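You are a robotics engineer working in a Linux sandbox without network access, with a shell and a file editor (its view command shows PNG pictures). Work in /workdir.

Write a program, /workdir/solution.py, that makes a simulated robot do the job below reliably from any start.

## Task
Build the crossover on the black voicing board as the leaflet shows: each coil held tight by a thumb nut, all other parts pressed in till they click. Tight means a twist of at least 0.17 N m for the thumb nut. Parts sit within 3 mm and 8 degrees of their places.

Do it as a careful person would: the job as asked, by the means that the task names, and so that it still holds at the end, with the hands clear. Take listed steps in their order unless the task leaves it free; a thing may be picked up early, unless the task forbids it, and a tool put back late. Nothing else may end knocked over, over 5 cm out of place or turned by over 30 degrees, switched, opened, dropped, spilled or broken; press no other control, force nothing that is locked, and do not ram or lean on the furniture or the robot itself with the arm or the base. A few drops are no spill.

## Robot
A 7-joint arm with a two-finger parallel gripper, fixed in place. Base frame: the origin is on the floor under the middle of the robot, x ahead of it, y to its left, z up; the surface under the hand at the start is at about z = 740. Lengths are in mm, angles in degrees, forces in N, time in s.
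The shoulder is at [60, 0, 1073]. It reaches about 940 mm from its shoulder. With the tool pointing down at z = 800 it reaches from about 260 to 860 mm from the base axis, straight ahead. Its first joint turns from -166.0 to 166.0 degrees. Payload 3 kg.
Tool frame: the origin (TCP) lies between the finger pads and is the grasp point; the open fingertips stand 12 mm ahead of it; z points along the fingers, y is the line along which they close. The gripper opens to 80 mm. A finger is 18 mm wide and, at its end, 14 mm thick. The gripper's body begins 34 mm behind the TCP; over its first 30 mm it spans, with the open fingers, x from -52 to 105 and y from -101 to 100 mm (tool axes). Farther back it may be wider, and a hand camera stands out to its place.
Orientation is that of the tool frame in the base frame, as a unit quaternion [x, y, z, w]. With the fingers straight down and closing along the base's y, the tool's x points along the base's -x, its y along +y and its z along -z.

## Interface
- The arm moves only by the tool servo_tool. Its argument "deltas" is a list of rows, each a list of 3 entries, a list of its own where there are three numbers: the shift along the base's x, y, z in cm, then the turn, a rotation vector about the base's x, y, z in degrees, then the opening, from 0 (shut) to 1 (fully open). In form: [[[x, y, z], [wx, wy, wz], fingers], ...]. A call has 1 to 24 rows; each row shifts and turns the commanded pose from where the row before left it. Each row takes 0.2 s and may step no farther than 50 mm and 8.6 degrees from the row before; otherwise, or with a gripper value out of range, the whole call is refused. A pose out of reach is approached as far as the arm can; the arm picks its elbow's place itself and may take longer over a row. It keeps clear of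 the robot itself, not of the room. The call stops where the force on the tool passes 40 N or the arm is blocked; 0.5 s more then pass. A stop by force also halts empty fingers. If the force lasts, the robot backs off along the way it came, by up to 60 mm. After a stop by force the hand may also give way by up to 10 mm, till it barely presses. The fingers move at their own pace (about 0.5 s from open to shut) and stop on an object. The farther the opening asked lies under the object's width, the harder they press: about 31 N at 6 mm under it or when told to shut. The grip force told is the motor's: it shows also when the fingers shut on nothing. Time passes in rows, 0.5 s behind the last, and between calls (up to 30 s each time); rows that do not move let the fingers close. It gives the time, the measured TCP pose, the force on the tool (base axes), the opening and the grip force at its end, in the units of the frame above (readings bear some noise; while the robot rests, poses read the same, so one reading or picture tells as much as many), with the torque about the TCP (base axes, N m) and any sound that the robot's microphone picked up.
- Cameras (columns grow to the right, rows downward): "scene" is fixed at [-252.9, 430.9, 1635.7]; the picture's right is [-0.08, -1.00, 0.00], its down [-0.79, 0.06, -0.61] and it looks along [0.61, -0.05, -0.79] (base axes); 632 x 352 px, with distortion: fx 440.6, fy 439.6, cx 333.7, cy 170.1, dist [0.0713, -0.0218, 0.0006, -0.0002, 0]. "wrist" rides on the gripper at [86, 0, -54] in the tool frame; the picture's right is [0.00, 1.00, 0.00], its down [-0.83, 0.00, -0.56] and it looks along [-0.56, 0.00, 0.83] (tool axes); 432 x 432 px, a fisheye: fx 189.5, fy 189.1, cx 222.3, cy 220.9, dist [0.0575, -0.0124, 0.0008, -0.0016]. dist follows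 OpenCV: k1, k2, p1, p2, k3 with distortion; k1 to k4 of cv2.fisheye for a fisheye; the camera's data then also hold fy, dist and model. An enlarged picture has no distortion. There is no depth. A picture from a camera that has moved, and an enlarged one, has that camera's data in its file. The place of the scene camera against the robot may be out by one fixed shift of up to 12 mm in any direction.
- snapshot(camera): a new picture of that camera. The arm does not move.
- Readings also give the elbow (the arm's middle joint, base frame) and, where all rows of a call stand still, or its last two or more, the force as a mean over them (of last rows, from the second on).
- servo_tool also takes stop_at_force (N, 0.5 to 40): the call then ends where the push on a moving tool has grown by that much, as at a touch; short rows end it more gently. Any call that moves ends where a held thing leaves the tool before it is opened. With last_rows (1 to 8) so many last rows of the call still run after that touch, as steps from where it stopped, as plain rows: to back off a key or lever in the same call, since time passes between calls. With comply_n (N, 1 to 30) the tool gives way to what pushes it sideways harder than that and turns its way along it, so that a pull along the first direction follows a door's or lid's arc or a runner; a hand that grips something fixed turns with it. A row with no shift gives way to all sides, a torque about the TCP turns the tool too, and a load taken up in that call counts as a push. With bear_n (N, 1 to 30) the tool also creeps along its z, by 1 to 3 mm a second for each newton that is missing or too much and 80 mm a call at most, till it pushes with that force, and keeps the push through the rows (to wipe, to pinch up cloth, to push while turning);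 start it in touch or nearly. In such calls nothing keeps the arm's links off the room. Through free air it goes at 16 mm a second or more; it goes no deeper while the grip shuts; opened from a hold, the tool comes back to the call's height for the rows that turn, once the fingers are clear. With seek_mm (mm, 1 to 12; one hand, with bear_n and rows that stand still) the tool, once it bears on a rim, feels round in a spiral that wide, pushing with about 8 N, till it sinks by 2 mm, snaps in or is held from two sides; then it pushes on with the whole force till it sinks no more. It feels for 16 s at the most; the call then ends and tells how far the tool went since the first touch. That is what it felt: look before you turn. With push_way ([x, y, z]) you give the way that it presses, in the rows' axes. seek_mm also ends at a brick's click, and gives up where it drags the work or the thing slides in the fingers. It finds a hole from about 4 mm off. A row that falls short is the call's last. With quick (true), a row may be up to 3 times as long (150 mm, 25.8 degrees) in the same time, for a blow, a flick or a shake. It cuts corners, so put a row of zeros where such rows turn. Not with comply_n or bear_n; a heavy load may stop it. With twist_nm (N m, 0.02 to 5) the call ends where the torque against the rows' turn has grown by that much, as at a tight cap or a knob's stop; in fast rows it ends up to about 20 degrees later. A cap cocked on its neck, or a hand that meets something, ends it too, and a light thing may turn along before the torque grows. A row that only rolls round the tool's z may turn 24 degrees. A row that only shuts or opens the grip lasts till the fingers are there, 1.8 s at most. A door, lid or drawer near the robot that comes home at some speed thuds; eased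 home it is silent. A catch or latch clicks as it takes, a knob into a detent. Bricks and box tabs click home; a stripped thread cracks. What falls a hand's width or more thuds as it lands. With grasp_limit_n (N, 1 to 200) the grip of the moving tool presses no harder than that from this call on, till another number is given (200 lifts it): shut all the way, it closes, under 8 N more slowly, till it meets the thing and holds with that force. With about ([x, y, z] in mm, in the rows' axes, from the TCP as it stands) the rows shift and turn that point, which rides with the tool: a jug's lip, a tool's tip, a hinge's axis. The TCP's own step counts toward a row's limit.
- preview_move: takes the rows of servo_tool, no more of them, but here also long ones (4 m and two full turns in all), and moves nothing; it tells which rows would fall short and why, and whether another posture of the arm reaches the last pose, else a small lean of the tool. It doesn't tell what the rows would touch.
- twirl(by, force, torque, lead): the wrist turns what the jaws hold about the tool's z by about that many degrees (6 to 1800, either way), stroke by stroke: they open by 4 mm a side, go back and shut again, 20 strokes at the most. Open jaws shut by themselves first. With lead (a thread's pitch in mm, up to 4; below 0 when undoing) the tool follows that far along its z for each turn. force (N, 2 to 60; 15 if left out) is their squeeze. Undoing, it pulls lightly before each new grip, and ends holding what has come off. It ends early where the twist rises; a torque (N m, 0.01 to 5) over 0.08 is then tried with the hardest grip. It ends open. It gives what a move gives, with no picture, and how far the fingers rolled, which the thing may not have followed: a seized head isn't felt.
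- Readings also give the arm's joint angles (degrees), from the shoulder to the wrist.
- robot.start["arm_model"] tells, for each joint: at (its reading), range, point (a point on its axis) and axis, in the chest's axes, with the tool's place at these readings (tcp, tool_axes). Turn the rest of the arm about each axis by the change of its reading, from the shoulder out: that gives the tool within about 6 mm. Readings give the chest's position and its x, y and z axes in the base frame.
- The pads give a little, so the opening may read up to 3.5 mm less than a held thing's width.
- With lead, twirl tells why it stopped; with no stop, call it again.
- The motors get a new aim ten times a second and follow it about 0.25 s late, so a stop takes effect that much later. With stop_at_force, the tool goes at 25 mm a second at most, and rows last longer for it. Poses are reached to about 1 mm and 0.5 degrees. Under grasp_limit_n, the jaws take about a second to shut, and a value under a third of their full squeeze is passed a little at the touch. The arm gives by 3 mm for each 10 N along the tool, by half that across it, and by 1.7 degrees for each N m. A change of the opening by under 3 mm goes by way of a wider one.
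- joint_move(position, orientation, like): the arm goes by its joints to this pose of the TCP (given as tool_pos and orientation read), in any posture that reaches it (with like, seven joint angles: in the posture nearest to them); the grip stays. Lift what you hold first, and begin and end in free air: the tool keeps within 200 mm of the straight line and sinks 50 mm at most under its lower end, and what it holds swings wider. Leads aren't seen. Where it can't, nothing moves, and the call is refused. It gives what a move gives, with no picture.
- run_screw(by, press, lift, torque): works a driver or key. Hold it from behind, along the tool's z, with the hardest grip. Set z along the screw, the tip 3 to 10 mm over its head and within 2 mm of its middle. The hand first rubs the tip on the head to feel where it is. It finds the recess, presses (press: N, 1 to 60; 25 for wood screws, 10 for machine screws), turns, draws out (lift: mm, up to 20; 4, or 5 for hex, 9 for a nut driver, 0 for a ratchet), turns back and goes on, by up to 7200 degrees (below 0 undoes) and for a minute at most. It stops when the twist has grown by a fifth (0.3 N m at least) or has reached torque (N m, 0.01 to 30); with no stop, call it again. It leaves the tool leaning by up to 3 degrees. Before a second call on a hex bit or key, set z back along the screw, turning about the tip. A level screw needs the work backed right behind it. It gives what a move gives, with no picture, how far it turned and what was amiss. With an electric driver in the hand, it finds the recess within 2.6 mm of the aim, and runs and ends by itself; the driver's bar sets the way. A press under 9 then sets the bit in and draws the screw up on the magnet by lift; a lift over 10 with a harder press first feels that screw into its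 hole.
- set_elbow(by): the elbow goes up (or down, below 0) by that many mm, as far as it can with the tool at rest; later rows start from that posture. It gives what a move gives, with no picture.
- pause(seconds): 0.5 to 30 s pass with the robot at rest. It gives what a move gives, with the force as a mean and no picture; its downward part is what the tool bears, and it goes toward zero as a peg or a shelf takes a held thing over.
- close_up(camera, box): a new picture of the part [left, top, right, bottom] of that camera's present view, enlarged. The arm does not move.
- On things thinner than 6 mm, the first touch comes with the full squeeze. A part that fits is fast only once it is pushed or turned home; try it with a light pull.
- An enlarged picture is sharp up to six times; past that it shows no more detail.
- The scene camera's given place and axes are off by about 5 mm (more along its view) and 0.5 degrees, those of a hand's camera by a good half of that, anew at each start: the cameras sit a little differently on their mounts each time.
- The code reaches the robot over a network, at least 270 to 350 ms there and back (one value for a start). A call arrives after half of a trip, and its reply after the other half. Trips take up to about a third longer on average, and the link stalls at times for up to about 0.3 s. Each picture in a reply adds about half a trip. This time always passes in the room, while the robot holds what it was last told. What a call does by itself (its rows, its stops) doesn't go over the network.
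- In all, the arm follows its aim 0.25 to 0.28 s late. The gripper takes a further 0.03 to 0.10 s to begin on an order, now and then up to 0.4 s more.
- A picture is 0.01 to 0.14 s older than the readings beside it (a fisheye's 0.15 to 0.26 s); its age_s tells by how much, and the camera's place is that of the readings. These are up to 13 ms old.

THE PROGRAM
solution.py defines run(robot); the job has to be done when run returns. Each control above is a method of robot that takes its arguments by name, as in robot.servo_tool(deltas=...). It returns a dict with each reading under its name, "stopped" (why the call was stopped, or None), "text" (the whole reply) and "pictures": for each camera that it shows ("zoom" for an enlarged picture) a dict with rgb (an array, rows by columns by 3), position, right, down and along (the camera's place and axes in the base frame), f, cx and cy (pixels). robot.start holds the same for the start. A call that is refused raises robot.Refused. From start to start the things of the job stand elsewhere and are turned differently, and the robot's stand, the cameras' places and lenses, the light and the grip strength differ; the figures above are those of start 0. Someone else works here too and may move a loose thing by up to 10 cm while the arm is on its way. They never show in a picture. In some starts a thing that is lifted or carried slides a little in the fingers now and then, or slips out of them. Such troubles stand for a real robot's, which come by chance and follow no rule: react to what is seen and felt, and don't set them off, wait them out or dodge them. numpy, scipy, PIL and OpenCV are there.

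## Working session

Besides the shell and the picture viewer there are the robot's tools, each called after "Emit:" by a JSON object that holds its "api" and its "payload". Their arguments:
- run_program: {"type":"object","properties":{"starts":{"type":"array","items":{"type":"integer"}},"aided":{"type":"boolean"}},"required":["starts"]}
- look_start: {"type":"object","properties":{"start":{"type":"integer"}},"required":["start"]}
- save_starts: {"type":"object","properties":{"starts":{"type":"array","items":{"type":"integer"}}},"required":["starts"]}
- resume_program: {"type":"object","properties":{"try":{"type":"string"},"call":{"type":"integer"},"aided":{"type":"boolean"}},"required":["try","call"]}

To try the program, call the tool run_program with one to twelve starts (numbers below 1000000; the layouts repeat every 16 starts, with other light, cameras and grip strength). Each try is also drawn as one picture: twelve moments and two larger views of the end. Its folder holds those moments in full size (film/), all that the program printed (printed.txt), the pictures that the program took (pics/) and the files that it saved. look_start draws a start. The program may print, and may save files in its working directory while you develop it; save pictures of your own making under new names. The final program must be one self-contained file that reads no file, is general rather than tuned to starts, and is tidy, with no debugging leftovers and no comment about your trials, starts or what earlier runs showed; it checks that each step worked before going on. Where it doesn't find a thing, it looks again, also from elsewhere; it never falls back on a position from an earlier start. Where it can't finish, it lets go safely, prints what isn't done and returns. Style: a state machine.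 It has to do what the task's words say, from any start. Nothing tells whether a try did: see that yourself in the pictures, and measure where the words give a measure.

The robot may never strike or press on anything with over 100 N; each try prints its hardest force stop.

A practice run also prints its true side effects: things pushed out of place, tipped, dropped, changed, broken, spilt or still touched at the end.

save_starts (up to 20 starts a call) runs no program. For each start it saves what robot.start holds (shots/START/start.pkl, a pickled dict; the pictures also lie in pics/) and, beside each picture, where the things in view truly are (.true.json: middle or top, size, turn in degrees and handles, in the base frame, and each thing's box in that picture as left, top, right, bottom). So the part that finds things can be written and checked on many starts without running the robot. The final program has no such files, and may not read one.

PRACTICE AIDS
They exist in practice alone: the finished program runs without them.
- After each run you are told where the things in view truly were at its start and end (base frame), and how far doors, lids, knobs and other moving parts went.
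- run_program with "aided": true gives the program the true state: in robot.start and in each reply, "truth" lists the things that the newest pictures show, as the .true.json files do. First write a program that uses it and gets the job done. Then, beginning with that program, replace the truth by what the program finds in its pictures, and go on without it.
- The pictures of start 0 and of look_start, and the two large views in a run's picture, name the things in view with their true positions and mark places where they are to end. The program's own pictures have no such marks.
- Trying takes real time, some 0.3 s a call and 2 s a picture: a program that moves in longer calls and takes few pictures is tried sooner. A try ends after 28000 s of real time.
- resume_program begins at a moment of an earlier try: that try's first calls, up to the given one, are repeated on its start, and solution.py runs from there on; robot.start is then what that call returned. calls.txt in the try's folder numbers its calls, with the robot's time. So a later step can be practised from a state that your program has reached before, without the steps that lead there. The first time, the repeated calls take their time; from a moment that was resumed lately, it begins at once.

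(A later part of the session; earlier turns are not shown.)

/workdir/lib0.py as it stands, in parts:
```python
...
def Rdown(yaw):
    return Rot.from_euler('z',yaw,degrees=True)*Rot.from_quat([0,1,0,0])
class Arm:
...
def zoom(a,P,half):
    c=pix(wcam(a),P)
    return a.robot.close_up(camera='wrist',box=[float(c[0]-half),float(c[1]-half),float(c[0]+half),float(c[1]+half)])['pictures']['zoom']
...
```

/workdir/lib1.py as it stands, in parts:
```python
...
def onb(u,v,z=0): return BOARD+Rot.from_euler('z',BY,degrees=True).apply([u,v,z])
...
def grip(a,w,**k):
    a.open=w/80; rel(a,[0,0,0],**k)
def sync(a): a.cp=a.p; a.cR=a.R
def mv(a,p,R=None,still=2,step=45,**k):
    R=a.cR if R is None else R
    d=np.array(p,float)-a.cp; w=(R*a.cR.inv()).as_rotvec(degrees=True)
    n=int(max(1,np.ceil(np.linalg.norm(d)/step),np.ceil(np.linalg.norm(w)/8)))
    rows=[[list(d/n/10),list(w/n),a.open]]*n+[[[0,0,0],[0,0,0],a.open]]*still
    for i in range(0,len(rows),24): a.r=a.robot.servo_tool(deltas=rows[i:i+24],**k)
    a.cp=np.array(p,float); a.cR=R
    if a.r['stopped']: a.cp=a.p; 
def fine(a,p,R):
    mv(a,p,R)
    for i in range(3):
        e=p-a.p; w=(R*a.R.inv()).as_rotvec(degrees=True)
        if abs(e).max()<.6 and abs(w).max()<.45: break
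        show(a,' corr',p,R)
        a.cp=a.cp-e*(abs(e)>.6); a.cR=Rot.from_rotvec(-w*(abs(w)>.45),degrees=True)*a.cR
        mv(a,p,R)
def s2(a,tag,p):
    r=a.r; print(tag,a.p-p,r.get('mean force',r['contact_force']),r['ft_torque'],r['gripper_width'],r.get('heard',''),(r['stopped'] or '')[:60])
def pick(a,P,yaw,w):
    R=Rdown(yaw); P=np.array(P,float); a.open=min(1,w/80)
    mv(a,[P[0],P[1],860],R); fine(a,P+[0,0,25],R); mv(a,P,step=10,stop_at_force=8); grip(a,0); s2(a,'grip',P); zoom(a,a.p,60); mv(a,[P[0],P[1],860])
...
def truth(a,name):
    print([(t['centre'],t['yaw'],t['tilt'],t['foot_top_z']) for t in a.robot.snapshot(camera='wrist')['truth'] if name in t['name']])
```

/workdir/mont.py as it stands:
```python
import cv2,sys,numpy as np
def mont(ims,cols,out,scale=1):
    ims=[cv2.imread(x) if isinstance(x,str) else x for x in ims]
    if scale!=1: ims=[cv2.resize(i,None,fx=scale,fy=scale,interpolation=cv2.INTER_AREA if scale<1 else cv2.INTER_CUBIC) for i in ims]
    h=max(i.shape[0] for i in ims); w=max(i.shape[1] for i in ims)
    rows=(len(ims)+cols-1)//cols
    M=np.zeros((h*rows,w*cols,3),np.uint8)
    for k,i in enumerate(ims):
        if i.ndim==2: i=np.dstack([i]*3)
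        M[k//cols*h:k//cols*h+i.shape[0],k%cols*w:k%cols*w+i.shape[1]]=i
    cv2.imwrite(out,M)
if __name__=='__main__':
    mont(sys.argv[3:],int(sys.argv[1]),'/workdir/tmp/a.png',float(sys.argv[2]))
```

```bash
cd /workdir && cat coarse.py && cat lib1.py && cat collect.py
```

```text
from dev import *
import time
def template(res,yaw):
    n=int(420/res)|1; g=(np.arange(n)-n//2)*res; X,Y=np.meshgrid(g,-g); a=np.radians(yaw)
    U=X*np.cos(a)+Y*np.sin(a); V=-X*np.sin(a)+Y*np.cos(a)
    T=np.where((abs(U)<160)&(abs(V)<100),0.,0.5)
    for u,v,w,h in ((-75,-6,22,11),(-8,-6,17,9),(50,-6,14,8),(122,62,12,9),(122,2,12,9)): T[(abs(U-u)<w)&(abs(V-v)<h)]=1.2
    for u,r in ((-108,30),(-25,25),(45,20)): T[abs(np.hypot(U-u,V-60)-r)<res/2]=0.5
    T[(abs(U)<68)&(abs(V+91)<4)]=0.5
    T=cv2.GaussianBlur(T,(0,0),1)-cv2.GaussianBlur(T,(0,0),20/res)
    M=(abs(U)<172)&(abs(V)<112)
    return ((T-T[M].mean())*M).astype(np.float32),M.astype(np.float32)
def find(pic):
    res=4; c=[350,0,760]; W,H=1300,1900
    im=np.log(rectify(pic,c,0,W,H,res).astype(np.float32).mean(2)+15)
    im=cv2.GaussianBlur(im,(0,0),1)-cv2.GaussianBlur(im,(0,0),20/res); im=np.clip(im,-.5,.5)
    out=[]
    for yaw in range(0,360,3):
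        T,M=template(res,yaw)
        s=cv2.filter2D(im,-1,T)/np.sqrt(cv2.filter2D(im*im,-1,M)+5)/np.linalg.norm(T)
        y,x=np.unravel_index(s.argmax(),s.shape)
        out.append((s[y,x],c[0]+(x+.5)*res-W/2,c[1]+H/2-(y+.5)*res,(yaw+180)%360-180))
    b=max(out); second=max(o[0] for o in out if abs((o[3]-b[3]+180)%360-180)>20)
    return np.round(b,2),round(second,2)
if __name__=='__main__':
  np.set_printoptions(suppress=True)
  for s in range(16):
    d=pickle.load(open(f'shots/{s}/start.pkl','rb')); t=json.load(open(f'shots/{s}/pics/000_scene.true.json'))['things']
    t0=time.time()
    print(s,*find(d['pictures']['scene']),*find(d['pictures']['wrist']),t[0]['foot_top_z'][0],[x['yaw'] for x in t if 'red' in x['name']],round(time.time()-t0,1))
import sys,pickle
np.set_printoptions(precision=2,suppress=True,linewidth=170)
BOARD=np.array([360.95,381.89,757.94]); BY=-44.86
def onb(u,v,z=0): return BOARD+Rot.from_euler('z',BY,degrees=True).apply([u,v,z])
def show(a,tag,p=None,R=None):
    r=a.r
    extra={k:v for k,v in r.items() if k not in('text','pictures','truth','tool_pos','orientation','contact_force','ft_torque','gripper_width','grasp_force','joint angles','elbow','chest position','chest axes','time_s',"joints allow a turn about the tool's z of") and v is not None}
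    print(tag,r['time_s'],a.p if p is None else a.p-p,'' if R is None else (a.R*R.inv()).as_rotvec(degrees=True),'F',r['contact_force'],'T',r['ft_torque'],'w',r['gripper_width'],r['grasp_force'],extra)
def move(a,p,R,still=0,step=45,**k):
    rows=a.rows(p,R,step)+[[[0,0,0],[0,0,0],a.open]]*still
    for i in range(0,len(rows),24): a.r=a.robot.servo_tool(deltas=rows[i:i+24],**k)
def rel(a,d,n=1,still=0,**k):
    a.r=a.robot.servo_tool(deltas=[[list(np.array(d)/10/n),[0,0,0],a.open]]*n+[[[0,0,0],[0,0,0],a.open]]*still,**k)
def grip(a,w,**k):
    a.open=w/80; rel(a,[0,0,0],**k)
def sync(a): a.cp=a.p; a.cR=a.R
def mv(a,p,R=None,still=2,step=45,**k):
    R=a.cR if R is None else R
    d=np.array(p,float)-a.cp; w=(R*a.cR.inv()).as_rotvec(degrees=True)
    n=int(max(1,np.ceil(np.linalg.norm(d)/step),np.ceil(np.linalg.norm(w)/8)))
    rows=[[list(d/n/10),list(w/n),a.open]]*n+[[[0,0,0],[0,0,0],a.open]]*still
    for i in range(0,len(rows),24): a.r=a.robot.servo_tool(deltas=rows[i:i+24],**k)
    a.cp=np.array(p,float); a.cR=R
    if a.r['stopped']: a.cp=a.p; 
def fine(a,p,R):
    mv(a,p,R)
    for i in range(3):
        e=p-a.p; w=(R*a.R.inv()).as_rotvec(degrees=True)
        if abs(e).max()<.6 and abs(w).max()<.45: break
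        show(a,' corr',p,R)
        a.cp=a.cp-e*(abs(e)>.6); a.cR=Rot.from_rotvec(-w*(abs(w)>.45),degrees=True)*a.cR
        mv(a,p,R)
def s2(a,tag,p):
    r=a.r; print(tag,a.p-p,r.get('mean force',r['contact_force']),r['ft_torque'],r['gripper_width'],r.get('heard',''),(r['stopped'] or '')[:60])
def pick(a,P,yaw,w):
    R=Rdown(yaw); P=np.array(P,float); a.open=min(1,w/80)
    mv(a,[P[0],P[1],860],R); fine(a,P+[0,0,25],R); mv(a,P,step=10,stop_at_force=8); grip(a,0); s2(a,'grip',P); zoom(a,a.p,60); mv(a,[P[0],P[1],860])
def put(a,P,yaw,h,w,fmax=25):
    R=Rdown(yaw); mv(a,[P[0],P[1],860],R); fine(a,P+[0,0,h],R); s2(a,'over',P)
    mv(a,P-[0,0,1],step=2,still=0,stop_at_force=4); s2(a,'touch',P)
    for i in range(16):
        mv(a,a.cp-[0,0,2]); s2(a,'push',P)
        if a.r['contact_force'][2]>fmax: break
    zoom(a,a.p,60)
    if w: grip(a,w); mv(a,[P[0],P[1],860])
def truth(a,name):
    print([(t['centre'],t['yaw'],t['tilt'],t['foot_top_z']) for t in a.robot.snapshot(camera='wrist')['truth'] if name in t['name']])
import numpy as np, cv2, time
from scipy.spatial.transform import Rotation as Rot
CAM=np.array([86.,0,-54])
def Rdown(yaw):
    return Rot.from_euler('z',yaw,degrees=True)*Rot.from_quat([0,1,0,0])
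class Arm:
    def __init__(s,robot):
        s.robot=robot; s.r=robot.start; s.open=1.0
    @property
    def p(s): return np.array(s.r['tool_pos'],float)
    @property
    def R(s): return Rot.from_quat(s.r['orientation'])
    def rows(s,p,R,step=45,turn=8):
        d=np.array(p,float)-s.p; w=(R*s.R.inv()).as_rotvec(degrees=True)
        n=int(max(1,np.ceil(np.linalg.norm(d)/step),np.ceil(np.linalg.norm(w)/turn)))
        return [[list(d/n/10),list(w/n),s.open]]*n
    def go(s,p,R,**k):
        rows=s.rows(p,R)
        for i in range(0,len(rows),24):
            t=time.time()
            s.r=s.robot.servo_tool(deltas=rows[i:i+24],**k)
            print('real',time.time()-t)
        return s.r
    def campose(s,target,along,dist):
        along=np.array(along,float); along/=np.linalg.norm(along)
        right=np.cross(along,[0,0,1.]); right/=np.linalg.norm(right)
        return along,right
def pix(pic,P):
    d=np.array(P,float)-pic['position']
    x,y,z=d@pic['right'],d@pic['down'],d@pic['along']
    if pic.get('model')=='fisheye':
        r=np.hypot(x,y); th=np.arctan2(r,z); k=pic['dist']
        td=th*(1+k[0]*th**2+k[1]*th**4+k[2]*th**6+k[3]*th**8)
        return np.array([pic['cx']+pic['f']*td*x/r,pic['cy']+pic['fy']*td*y/r])
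    return np.array([pic['cx']+pic['f']*x/z,pic['cy']+pic['f']*y/z])
ALONG=np.array([-0.5623,0,0.8269]); DOWN=np.array([-0.8269,0,-0.5623]); RIGHT=np.array([0,1.,0])
INTR=dict(f=189.5,fy=189.1,cx=222.3,cy=220.9,dist=[0.0575,-0.0124,0.0008,-0.0016],model='fisheye')
def wcam(a):
    R=a.R
    return dict(INTR,position=a.p+R.apply(CAM),right=R.apply(RIGHT),down=R.apply(DOWN),along=R.apply(ALONG))
def zoom(a,P,half):
    c=pix(wcam(a),P)
    return a.robot.close_up(camera='wrist',box=[float(c[0]-half),float(c[1]-half),float(c[0]+half),float(c[1]+half)])['pictures']['zoom']
def aim(a,P,yaw,tilt,dist):
    R=Rdown(yaw)*Rot.from_euler('y',tilt,degrees=True)
    p=np.array(P,float)-R.apply(ALONG)*dist-R.apply(CAM)
    a.go(p,R); a.r=a.robot.pause(seconds=0.5)
import sys,pickle
np.set_printoptions(precision=2,suppress=True,linewidth=170)
BOARD=np.array([360.95,381.89,757.94]); BY=-44.86
def onb(u,v,z=0): return BOARD+Rot.from_euler('z',BY,degrees=True).apply([u,v,z])
def show(a,tag,p=None,R=None):
    r=a.r
    extra={k:v for k,v in r.items() if k not in('text','pictures','truth','tool_pos','orientation','contact_force','ft_torque','gripper_width','grasp_force','joint angles','elbow','chest position','chest axes','time_s',"joints allow a turn about the tool's z of") and v is not None}
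    print(tag,r['time_s'],a.p if p is None else a.p-p,'' if R is None else (a.R*R.inv()).as_rotvec(degrees=True),'F',r['contact_force'],'T',r['ft_torque'],'w',r['gripper_width'],r['grasp_force'],extra)
def move(a,p,R,still=0,step=45,**k):
    rows=a.rows(p,R,step)+[[[0,0,0],[0,0,0],a.open]]*still
    for i in range(0,len(rows),24): a.r=a.robot.servo_tool(deltas=rows[i:i+24],**k)
def rel(a,d,n=1,still=0,**k):
    a.r=a.robot.servo_tool(deltas=[[list(np.array(d)/10/n),[0,0,0],a.open]]*n+[[[0,0,0],[0,0,0],a.open]]*still,**k)
def grip(a,w,**k):
    a.open=w/80; rel(a,[0,0,0],**k)
def sync(a): a.cp=a.p; a.cR=a.R
def mv(a,p,R=None,still=2,step=45,**k):
    R=a.cR if R is None else R
    d=np.array(p,float)-a.cp; w=(R*a.cR.inv()).as_rotvec(degrees=True)
    n=int(max(1,np.ceil(np.linalg.norm(d)/step),np.ceil(np.linalg.norm(w)/8)))
    rows=[[list(d/n/10),list(w/n),a.open]]*n+[[[0,0,0],[0,0,0],a.open]]*still
    for i in range(0,len(rows),24): a.r=a.robot.servo_tool(deltas=rows[i:i+24],**k)
    a.cp=np.array(p,float); a.cR=R
    if a.r['stopped']: a.cp=a.p; 
def fine(a,p,R):
    mv(a,p,R)
    for i in range(3):
        e=p-a.p; w=(R*a.R.inv()).as_rotvec(degrees=True)
        if abs(e).max()<.6 and abs(w).max()<.45: break
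        show(a,' corr',p,R)
        a.cp=a.cp-e*(abs(e)>.6); a.cR=Rot.from_rotvec(-w*(abs(w)>.45),degrees=True)*a.cR
        mv(a,p,R)
def s2(a,tag,p):
    r=a.r; print(tag,a.p-p,r.get('mean force',r['contact_force']),r['ft_torque'],r['gripper_width'],r.get('heard',''),(r['stopped'] or '')[:60])
def pick(a,P,yaw,w):
    R=Rdown(yaw); P=np.array(P,float); a.open=min(1,w/80)
    mv(a,[P[0],P[1],860],R); fine(a,P+[0,0,25],R); mv(a,P,step=10,stop_at_force=8); grip(a,0); s2(a,'grip',P); zoom(a,a.p,60); mv(a,[P[0],P[1],860])
def put(a,P,yaw,h,w,fmax=25):
    R=Rdown(yaw); mv(a,[P[0],P[1],860],R); fine(a,P+[0,0,h],R); s2(a,'over',P)
    mv(a,P-[0,0,1],step=2,still=0,stop_at_force=4); s2(a,'touch',P)
    for i in range(16):
        mv(a,a.cp-[0,0,2]); s2(a,'push',P)
        if a.r['contact_force'][2]>fmax: break
    zoom(a,a.p,60)
    if w: grip(a,w); mv(a,[P[0],P[1],860])
def truth(a,name):
    print([(t['centre'],t['yaw'],t['tilt'],t['foot_top_z']) for t in a.robot.snapshot(camera='wrist')['truth'] if name in t['name']])
def template(res,yaw):
    n=int(420/res)|1; g=(np.arange(n)-n//2)*res; X,Y=np.meshgrid(g,-g); a=np.radians(yaw)
    U=X*np.cos(a)+Y*np.sin(a); V=-X*np.sin(a)+Y*np.cos(a)
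    T=np.where((abs(U)<160)&(abs(V)<100),0.,0.5)
    for u,v,w,h in ((-75,-6,22,11),(-8,-6,17,9),(50,-6,14,8),(122,62,12,9),(122,2,12,9)): T[(abs(U-u)<w)&(abs(V-v)<h)]=1.2
    for u,r in ((-108,30),(-25,25),(45,20)): T[abs(np.hypot(U-u,V-60)-r)<res/2]=0.5
    T[(abs(U)<68)&(abs(V+91)<4)]=0.5
    T=cv2.GaussianBlur(T,(0,0),1)-cv2.GaussianBlur(T,(0,0),20/res)
    M=(abs(U)<172)&(abs(V)<112)
    return ((T-T[M].mean())*M).astype(np.float32),M.astype(np.float32)
def find(pic):
    res=4; c=[350,0,760]; W,H=1300,1900
    im=np.log(rectify(pic,c,0,W,H,res).astype(np.float32).mean(2)+15)
    im=cv2.GaussianBlur(im,(0,0),1)-cv2.GaussianBlur(im,(0,0),20/res); im=np.clip(im,-.5,.5)
    out=[]
    for yaw in range(0,360,3):
        T,M=template(res,yaw)
        s=cv2.filter2D(im,-1,T)/np.sqrt(cv2.filter2D(im*im,-1,M)+5)/np.linalg.norm(T)
        y,x=np.unravel_index(s.argmax(),s.shape)
        out.append((s[y,x],c[0]+(x+.5)*res-W/2,c[1]+H/2-(y+.5)*res,(yaw+180)%360-180))
    b=max(out); second=max(o[0] for o in out if abs((o[3]-b[3]+180)%360-180)>20)
    return np.round(b,2),round(second,2)
def project(pic,P):
    d=np.asarray(P,float)-pic['position']
    x,y,z=d@pic['right'],d@pic['down'],d@pic['along']
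    m=pic.get('model')
    if m=='fisheye':
        r=np.hypot(x,y)+1e-9; th=np.arctan2(r,z); k=pic['dist']
        s=th*(1+k[0]*th**2+k[1]*th**4+k[2]*th**6+k[3]*th**8)/r
        u,v=x*s,y*s
    else:
        u,v=x/z,y/z
        if m=='radial':
            k=pic['dist']; r2=u*u+v*v; g=1+k[0]*r2+k[1]*r2**2
            u,v=u*g+2*k[2]*u*v+k[3]*(r2+2*u*u), v*g+k[2]*(r2+2*v*v)+2*k[3]*u*v
    return np.stack([pic['cx']+pic['f']*u,pic['cy']+pic.get('fy',pic['f'])*v],-1)
def rectify(pic,c,yaw,w,h,res):
    u=(np.arange(int(w/res))+.5)*res-w/2; v=h/2-(np.arange(int(h/res))+.5)*res
    U,V=np.meshgrid(u,v); a=np.radians(yaw)
    P=np.stack([c[0]+U*np.cos(a)-V*np.sin(a),c[1]+U*np.sin(a)+V*np.cos(a),np.full(U.shape,c[2])],-1)
    q=project(pic,P).astype(np.float32)
    return cv2.remap(pic['rgb'],q[...,0],q[...,1],cv2.INTER_CUBIC)

def reach(p,R):
    z=R.apply([0,0,1.]); d=np.array(p)-207*z-[60,0,1073]; e=d-(d@z)*z
    return np.linalg.norm(d-88*e/np.linalg.norm(e))
def run(robot):
    sys.stdout=open('log.txt','w',buffering=1)
    a=Arm(robot); sync(a); data=[]
    things=robot.start['truth']
    b,_=find(robot.start['pictures']['scene']); RB=Rot.from_euler('z',b[3],degrees=True); B=np.array([b[1],b[2],758.]); Y=b[3]+90
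    print(robot.start['arm_model']['point'][0],robot.start['chest position'])
    def shot(P,half,tag):
        c=pix(wcam(a),P)
        r=robot.close_up(camera='wrist',box=[float(c[0]-half),float(c[1]-half),float(c[0]+half),float(c[1]+half)])
        data.append(dict(tag=tag,pic=r['pictures']['zoom'],r={k:v for k,v in a.r.items() if k not in('pictures','truth')},truth=r.get('truth')))
        return r['truth']
    def go(p,R):
        mv(a,p,R)
        if np.linalg.norm(a.p-p)>5: print('short',p,a.p,a.r['text'][-300:]); sync(a)
    def look(P,yaw,tilt,dist):
        for t in np.arange(tilt,-30,-5):
            R=Rdown(yaw)*Rot.from_euler('y',t,degrees=True); p=np.array(P,float)-R.apply(ALONG)*dist-R.apply(CAM)
            if reach(p,R)<695: break
        go(p,R)
    def view(P,h,off):
        az=np.degrees(np.arctan2(P[1],P[0]-60)); R=Rdown(az); e=np.array([np.cos(np.radians(az)),np.sin(np.radians(az)),0])
        for o in range(off,60,2):
            p=P-e*h*np.tan(np.radians(o))+[0,0,h]-R.apply(CAM)
            if reach(p,R)<695: break
        for k in range(100):
            if np.hypot(p[0]-60,p[1])>300: break
            p=p+e*3
        go(p,R)
    for yaw,tilt,dist in ((-80,10,300),(0,25,300),(0,-5,300),(90,0,300),(170,-5,330)):
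        look(B,Y+yaw,tilt,dist)
        for u in (-70,70): shot(B+RB.apply([u,0,0]),65,'cal')
    look(B,Y+80,0,380)
    rounds={}
    for u in (-330,0,330):
        view(B+RB.apply([u,40,-18]),400,14)
        for v in (-90,130):
            for t in shot(B+RB.apply([u,v,-18]),75,'survey'):
                if 'round' in t['name']: rounds[tuple(t['centre'])]=t
    P=B+RB.apply([270,20,0]); view(P,260,12)
    for t in shot(P,70,'tray'):
        if 'round' in t['name']: rounds[tuple(t['centre'])]=t
    P=B+RB.apply([330,-60,0]); look(P,Y,0,200)
    for t in shot(P,100,'tray2'):
        if 'round' in t['name']: rounds[tuple(t['centre'])]=t
    print(b,[(t['centre'],t['yaw'],t['tilt']) for t in rounds.values()])
    rng=np.random.default_rng(int(b[1]))
    for t in [t for t in things if 'round' not in t['name']]+list(rounds.values())[-2:]:
        P=np.array(t['centre']); az=np.degrees(np.arctan2(P[1],P[0]-60))
        yaw=az+rng.uniform(-70,70)*(np.hypot(P[0]-60,P[1])<760)
        look(P+rng.normal(0,2,3),yaw,0,190); shot(P,50,t)
    pickle.dump(dict(board=b,data=data,things=things,rounds=rounds,start=robot.start),open('data.pkl','wb'))
    print(robot.preview_move(deltas=[[[0,0,10],[0,0,0],1],[[90,0,0],[0,0,0],1]]))
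    print(robot.preview_move(deltas=[[[0,0,10],[0,0,0],1],[[0,0,0],[0,0,-170],1],[[0,0,0],[0,0,-100],1]])['text'])
    print(robot.preview_move(deltas=[[[0,0,10],[0,0,0],1]])['text'])
```

View /workdir/start0/pics/000_scene.png

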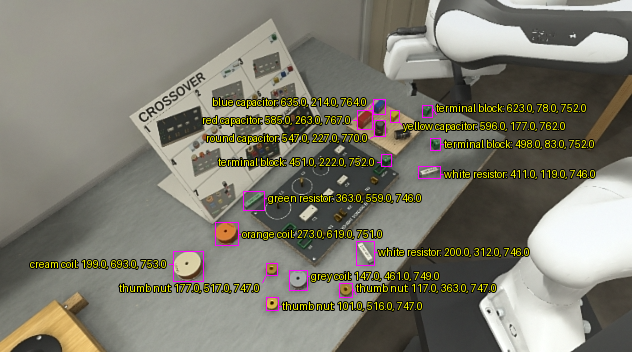

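```bash
cd /workdir && cat ba.py ba2.py && ls runs/003_start0/pics runs/004_start0/pics | head -60 && cat > tmp/v.py <<'E'
import sys; sys.path.insert(0,'/workdir')
from dev import *
s=int(sys.argv[1])
d=pickle.load(open(glob.glob(f'runs/01[12]_start{s}/data.pkl')[0],'rb'))
tags=sys.argv[2].split(',')
ims=[x['pic']['rgb'][:,:,::-1] for x in d['data'] if (x['tag'] in tags if isinstance(x['tag'],str) else 'part' in tags)]
mont(ims,int(sys.argv[3]),'tmp/a.png',float(sys.argv[4]))
E
python3 tmp/v.py 22 survey,tray,tray2 4 1
```

```text
from dev import *
from scipy.optimize import least_squares
import sys
D=pickle.load(open('runs/007_start0/data.pkl','rb'))
pics=[d['pic'] for d in D]
for p in pics: p['g']=cv2.GaussianBlur(p['rgb'].astype(np.float32).mean(2),(0,0),0.7)
def cal(pic,c,extra=None):
    A=np.array([pic['right'],pic['down'],pic['along']])
    u,s,v=np.linalg.svd(A); A=u@v
    pos=pic['position']+c[:3]@A
    A2=Rot.from_rotvec(c[3:6]/100).as_matrix().T@A
    if extra is not None:
        pos=pos+extra[:3]
        A2=Rot.from_rotvec(extra[3:6]/100).as_matrix().T@A2
    return dict(position=pos,right=A2[0],down=A2[1],along=A2[2],f=pic['f']*(1+c[6]/100),cx=pic['cx']+c[7],cy=pic['cy']+c[8])
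def world(b,P):
    R=Rot.from_euler('zxy',[b[3],b[4],b[5]],degrees=True)
    return R.apply(P)+b[:3]
def samp(g,q):
    q=q.astype(np.float32); return cv2.remap(g,q[...,0],q[...,1],cv2.INTER_LINEAR,borderMode=cv2.BORDER_CONSTANT,borderValue=np.nan)
rings=np.array([[-108,60,30],[-24,60,25],[46,60,20.]])
holes=np.array([[-89,-6,8],[-59,-6,8],[-19,-6,8],[3,-6,8],[42.5,-6,8],[57.5,-6,8],[117,62,8],[127,62,8],[117,2,8],[127,2,8.]])
b=np.array([362.3,384.1,752,-45.2,0,0]); c=np.zeros(9); ex=np.zeros((len(pics),6)); half=np.array([-160,160,-100,100.])
ang=np.linspace(0,2*np.pi,40,endpoint=False)
def pts(rings,half):
    P=[];N=[];kind=[]
    for r in rings:
        n=np.c_[np.cos(ang),np.sin(ang),0*ang]; P.append(n*r[2]+[r[0],r[1],0]);N.append(n);kind+= [0]*len(ang)
    t=np.linspace(-.9,.9,20)
    for k in range(2):
        P.append(np.c_[0*t+half[k],t*100,0*t]);N.append(np.tile([2*k-1,0,0],(20,1)))
        P.append(np.c_[t*160,0*t+half[2+k],0*t]);N.append(np.tile([0,2*k-1,0],(20,1)));kind+=[1]*40
    return np.vstack(P),np.vstack(N).astype(float),np.array(kind)
def observe(rng):
    obs=[]
    P,N,kind=pts(rings,half)
    for i,p in enumerate(pics):
        cam=cal(p,c,ex[i]); s=np.arange(-rng,rng+.01,0.2)
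        Q=project(cam,world(b,(P[:,None]+N[:,None]*s[None,:,None]).reshape(-1,3))).reshape(len(P),len(s),2)
        pr=np.log(samp(p['g'],Q)+10); ok=np.isfinite(pr).all(1); pr=np.nan_to_num(pr)
        from scipy.ndimage import gaussian_filter1d as gf
        resp=np.where(kind[:,None]==0,-gf(np.exp(pr),3,order=2,mode='nearest')/np.exp(pr).mean(1,keepdims=True)*4,gf(np.exp(pr),2,order=1,mode='nearest')/np.exp(pr).mean(1,keepdims=True))
        j=resp[:,1:-1].argmax(1)+1; k=np.arange(len(P)); a0,a1,a2=resp[k,j-1],resp[k,j],resp[k,j+1]
        ok&=(a1>0.025)&(a1>=a0)&(a1>=a2); off=s[j]+0.2*0.5*(a0-a2)/(a0-2*a1+a2-1e-12)
        q=project(cam,world(b,P+N*off[:,None]))
        T=np.cross(N,[0,0,1]); t=project(cam,world(b,P+N*off[:,None]+T*.1))-q; n=np.c_[-t[:,1],t[:,0]]; n/=np.linalg.norm(n,axis=1)[:,None]
        hq=[];hi=[]
        for h,H in enumerate(holes):
            g=np.arange(-rng,rng+.01,.1); U,V=np.meshgrid(g,g)
            Q=project(cam,world(b,np.c_[U.ravel()+H[0],V.ravel()+H[1],0*U.ravel()+H[2]])).reshape(len(g),len(g),2)
            pa=samp(p['g'],Q)
            if not np.isfinite(pa).all(): continue
            dog=cv2.GaussianBlur(pa,(0,0),16)-cv2.GaussianBlur(pa,(0,0),8)
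            ring=np.ones_like(dog); m=min(8,len(g)//4); dog[:m]=dog[-m:]=dog[:,:m]=dog[:,-m:]=-9
            y,x=np.unravel_index(dog.argmax(),dog.shape)
            if dog[y,x]<3 or np.median(pa)<90 or min(x,y)<=m or max(x,y)>=len(g)-m-1: continue
            hq.append(Q[y,x]);hi.append(h)
        obs.append((np.where(ok)[0],q[ok],n[ok],np.array(hi,int),np.array(hq).reshape(-1,2)))
    return obs
def unpack(x):
    return x[:6],x[6:15],x[15:24].reshape(3,3),x[24:54].reshape(10,3),np.array([-x[54],x[54],-x[55],x[55]])
def res(x,obs,ex,split=False):
    b,c,rings,holes,half=unpack(x); P,N,kind=pts(rings,half); W=world(b,P); H=world(b,holes); out=[]
    for i,(k,q,n,hi,hq) in enumerate(obs):
        cam=cal(pics[i],c,ex[i]); sc=np.linalg.norm(cam['position']-b[:3])/cam['f']
        out.append(np.r_[((project(cam,W[k])-q)*n).sum(1),2*(project(cam,H[hi])-hq).ravel()]*sc)
    return out if split else np.concatenate(out+[c[6:]*float(sys.argv[1])])
for rng in (5,4,3,3):
    obs=observe(rng)
    x=np.r_[b,c,rings.ravel(),holes.ravel(),half[1],half[3]]
    s=least_squares(res,x,args=(obs,ex),loss='cauchy',f_scale=0.5 if rng>3 else 0.2,max_nfev=12)
    b,c,rings,holes,half=unpack(s.x)
    print(rng,np.median(abs(s.fun)),len(s.fun))
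np.set_printoptions(precision=2,suppress=True,linewidth=150)
print(b,c,rings,holes,half,sep='\n')
print(np.array([np.median(abs(r)) for r in res(s.x,obs,ex,True)]))
pickle.dump((b,c),open('tmp/ba.pkl','wb'))
src=open('ba.py').read().split('for rng in (5')[0]
import sys; sys.argv=['',0.01]
exec(src)
b,c=pickle.load(open('tmp/ba.pkl','rb'))
rings=np.array([[-108,60,29.6],[-25,60,24.6],[45,60,19.6]])
holes=np.array([[-90,-6,8],[-60,-6,8],[-19.25,-6,8],[3.25,-6,8],[42.5,-6,8],[57.5,-6,8],[117,62,8],[127,62,8],[117,2,8],[127,2,8.]])
geo=np.r_[rings.ravel(),holes.ravel(),160,100]
np.set_printoptions(precision=2,suppress=True,linewidth=150)
obs=observe(3)
for name,free in (('all',np.arange(15)),('nof',[0,1,2,3,6,7,8,9,10,11,13,14]),('nof,c',[0,1,2,3,6,7,8,9,10,11]),('f',[0,1,2,3,6,7,8,9,10,11,12])):
    def full(y):
        x=np.zeros(15); x[free]=y; return np.r_[x,geo]
    s=least_squares(lambda y:res(full(y),obs,ex),np.r_[b,c][free],loss='cauchy',f_scale=.2)
    print(name,full(s.x)[:15],np.median(abs(s.fun)))
    if name=='all': X=full(s.x)
# per view shifts
for i in range(len(pics)):
    o=[obs[i]]; p0=pics
    def r1(e):
        b,c,rings,holes,half=unpack(X); P,N,kind=pts(rings,half); k,q,n,hi,hq=obs[i]
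        cam=cal(pics[i],c,np.r_[e[:3],0,0,e[3]]); sc=np.linalg.norm(cam['position']-b[:3])/cam['f']
        return np.r_[((project(cam,world(b,P[k]))-q)*n).sum(1),2*(project(cam,world(b,holes[hi]))-hq).ravel()]*sc
    s=least_squares(r1,np.zeros(4),loss='cauchy',f_scale=.1)
    print(i,pics[i]['f'],s.x,round(np.median(abs(s.fun)),3),len(s.fun),np.round(D[i]['r']['joint angles']))
runs/003_start0/pics:
000_scene.json
000_scene.png
000_wrist.json
000_wrist.png
001_zoom.json
001_zoom.png
002_zoom.json
002_zoom.png
003_zoom.json
003_zoom.png
004_zoom.json
004_zoom.png
005_zoom.json
005_zoom.png
006_zoom.json
006_zoom.png
007_zoom.json
007_zoom.png

runs/004_start0/pics:
000_scene.json
000_scene.png
000_wrist.json
000_wrist.png
```

View /workdir/tmp/a.png

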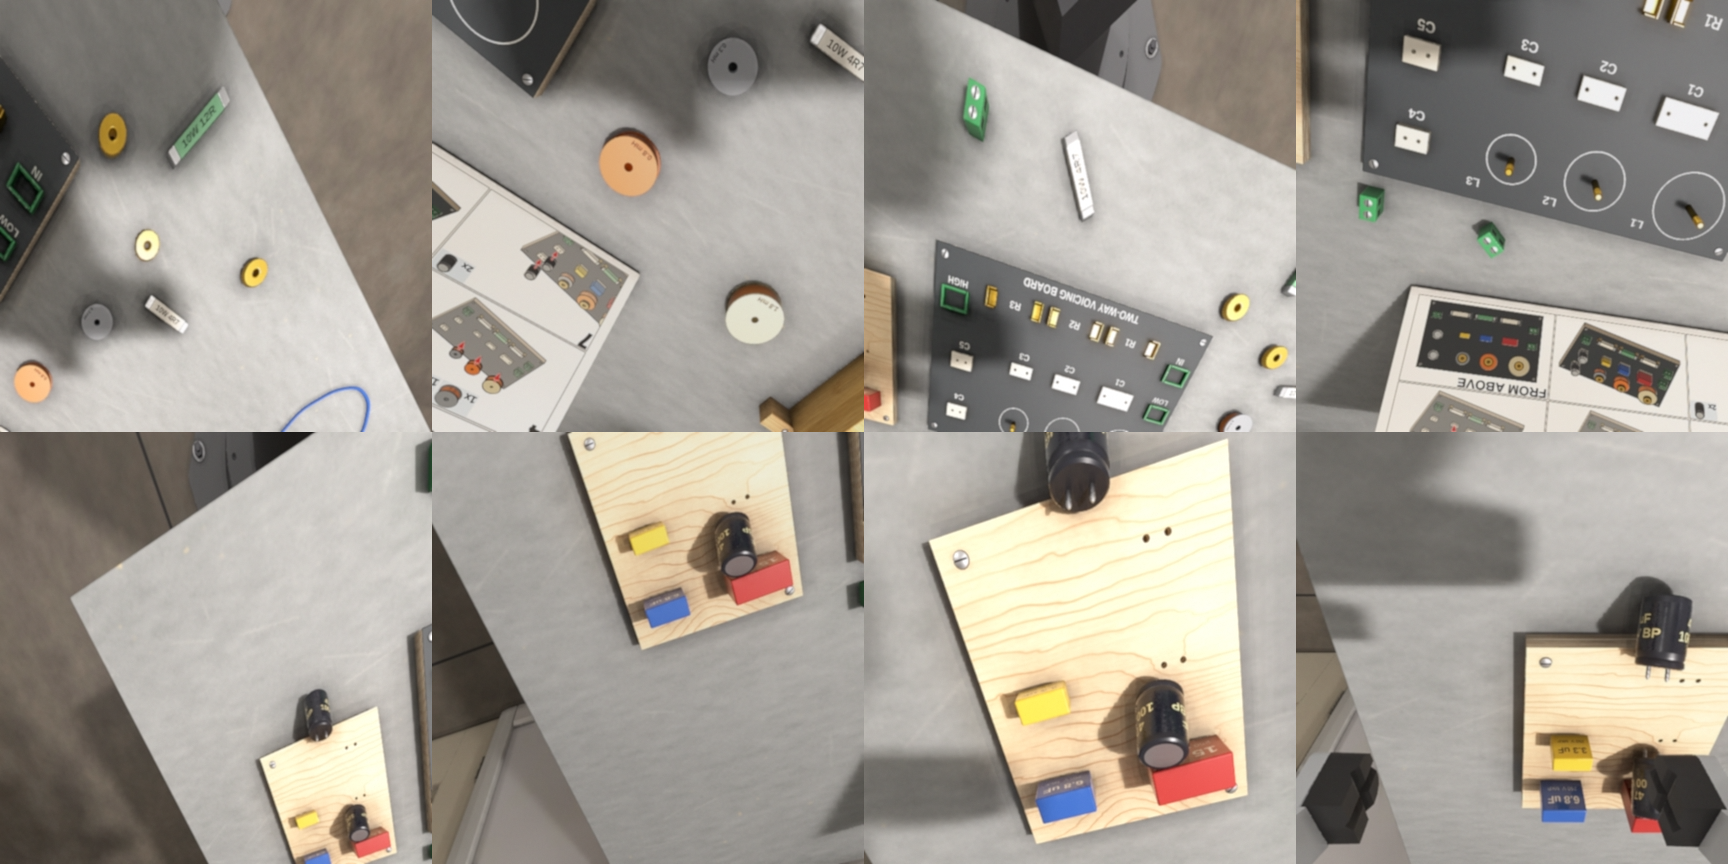

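```bash
cd /workdir && python3 mont.py 4 1 runs/003_start0/pics/00[1-7]_zoom.png && cp tmp/a.png tmp/b.png && python3 tmp/v.py 22 part 6 0.7
```

```text
(no output)
```

View /workdir/tmp/b.png

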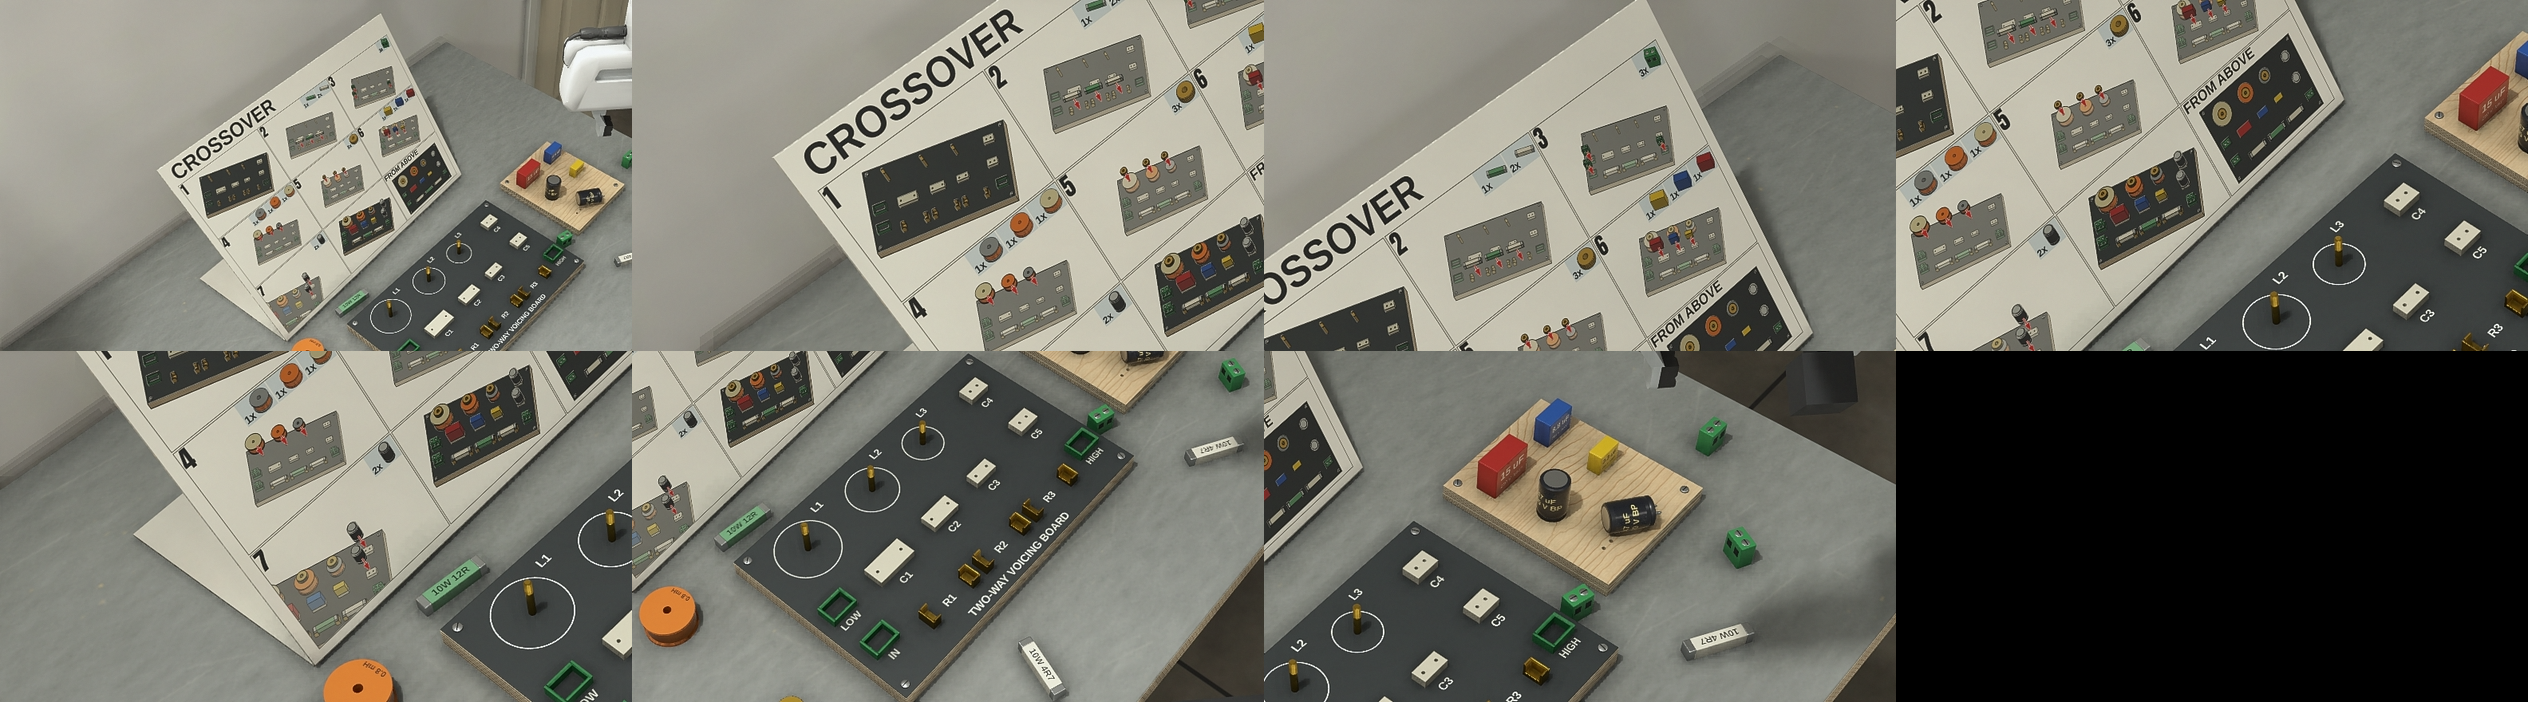

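View /workdir/tmp/a.png

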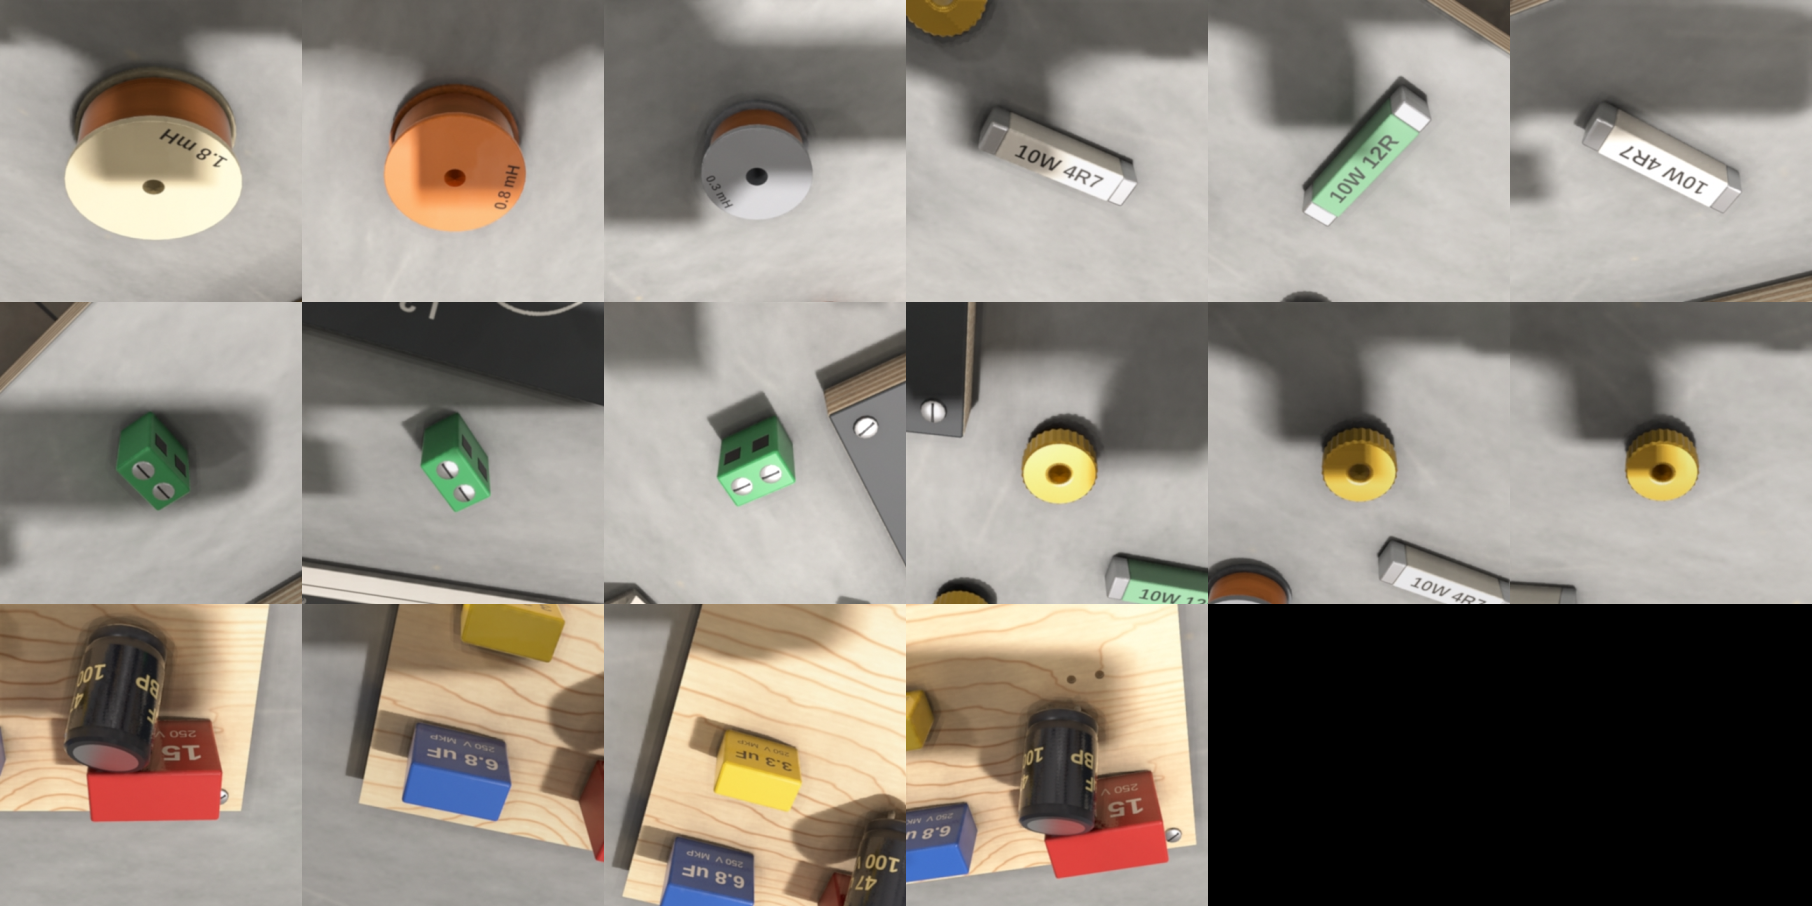

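```bash
cd /workdir && cat > tmp/t.py <<'E'
import sys; sys.path.insert(0,'/workdir')
from dev import *
ims=[]
for s in range(20,32):
    d=pickle.load(open(f'runs/012_start{s}/data.pkl','rb'))
    for x in d['data']:
        t=x['tag']
        if isinstance(t,dict) and 'terminal' in t['name']:
            p=x['pic']; e=p['position']-np.array(t['centre']); a=(np.degrees(np.arctan2(e[1],e[0]))-t['yaw']+180)%360-180
            im=p['rgb'][116:316,116:316,::-1].copy(); cv2.putText(im,f'{s} {a:.0f}',(3,14),0,.5,(0,0,255),1); ims.append((a,im))
ims.sort(key=lambda x:x[0])
mont([i for a,i in ims],9,'tmp/a.png',1)
print(t)
E
python3 tmp/t.py
```

```text
{'name': 'round capacitor', 'centre': [505.0, -195.0, 754.0], 'size': [25.0, 25.0, 45.0], 'yaw': 0.0, 'tilt': 95, 'foot_top_z': [740.0, 769.0]}
```

View /workdir/tmp/a.png

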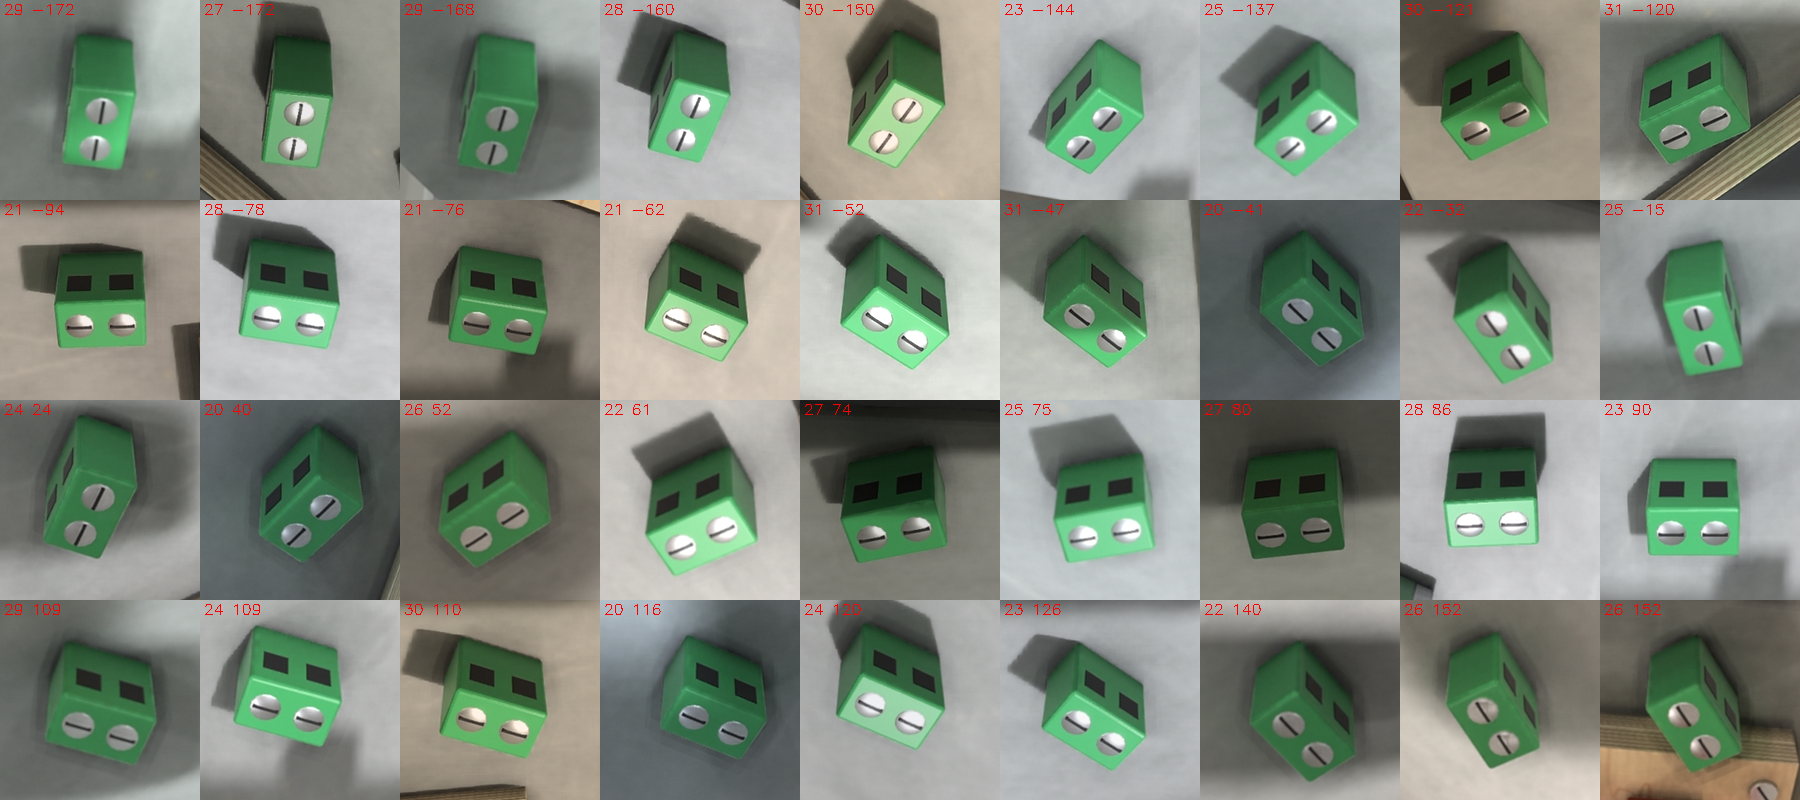

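```bash
cd /workdir && cat lib0.py lib1.py > solution.py && cat >> solution.py <<'E'
def run(robot):
    a=Arm(robot); sync(a)
    # orange coil
    P=np.array([273,619,756.]); 
    pick(a,P,45,70)
    T=onb(-25,60,16); R=Rdown(45)
    mv(a,[T[0],T[1],860],R); mv(a,T+[0,0,50],R); fine(a,T+[0,0,38],R); s2(a,'over',T)
    mv(a,T+[0,0,-1],step=4,still=0,stop_at_force=4); s2(a,'touch',T)
    for i in range(3):
        if a.p[2]-T[2]<2: break
        a.r=robot.servo_tool(deltas=[[[0,0,0],[0,0,0],a.open]]*3,bear_n=8,seek_mm=4); s2(a,'seek',T); print(a.r['text'])
    sync(a); zoom(a,a.p,60); grip(a,70); mv(a,[T[0],T[1],860]); truth(a,'orange')
    # nut
    P=np.array([177,517,753.]); pick(a,P,135,50); mv(a,P+[0,0,5]);mv(a,P,step=3); grip(a,40); mv(a,P,Rdown(45)); grip(a,0); s2(a,'nut',P); zoom(a,a.p,60); mv(a,[P[0],P[1],860])
    T=onb(-25,60,22+13)
    mv(a,[T[0],T[1],860],R); mv(a,T+[0,0,30],R); fine(a,T+[0,0,16],R); s2(a,'over',T)
    mv(a,T+[0,0,-1],step=2,still=0,stop_at_force=4); s2(a,'touch',T); print(a.r['text'])
    zoom(a,a.p,60); truth(a,'nut')
E
```

```text
(no output)
```

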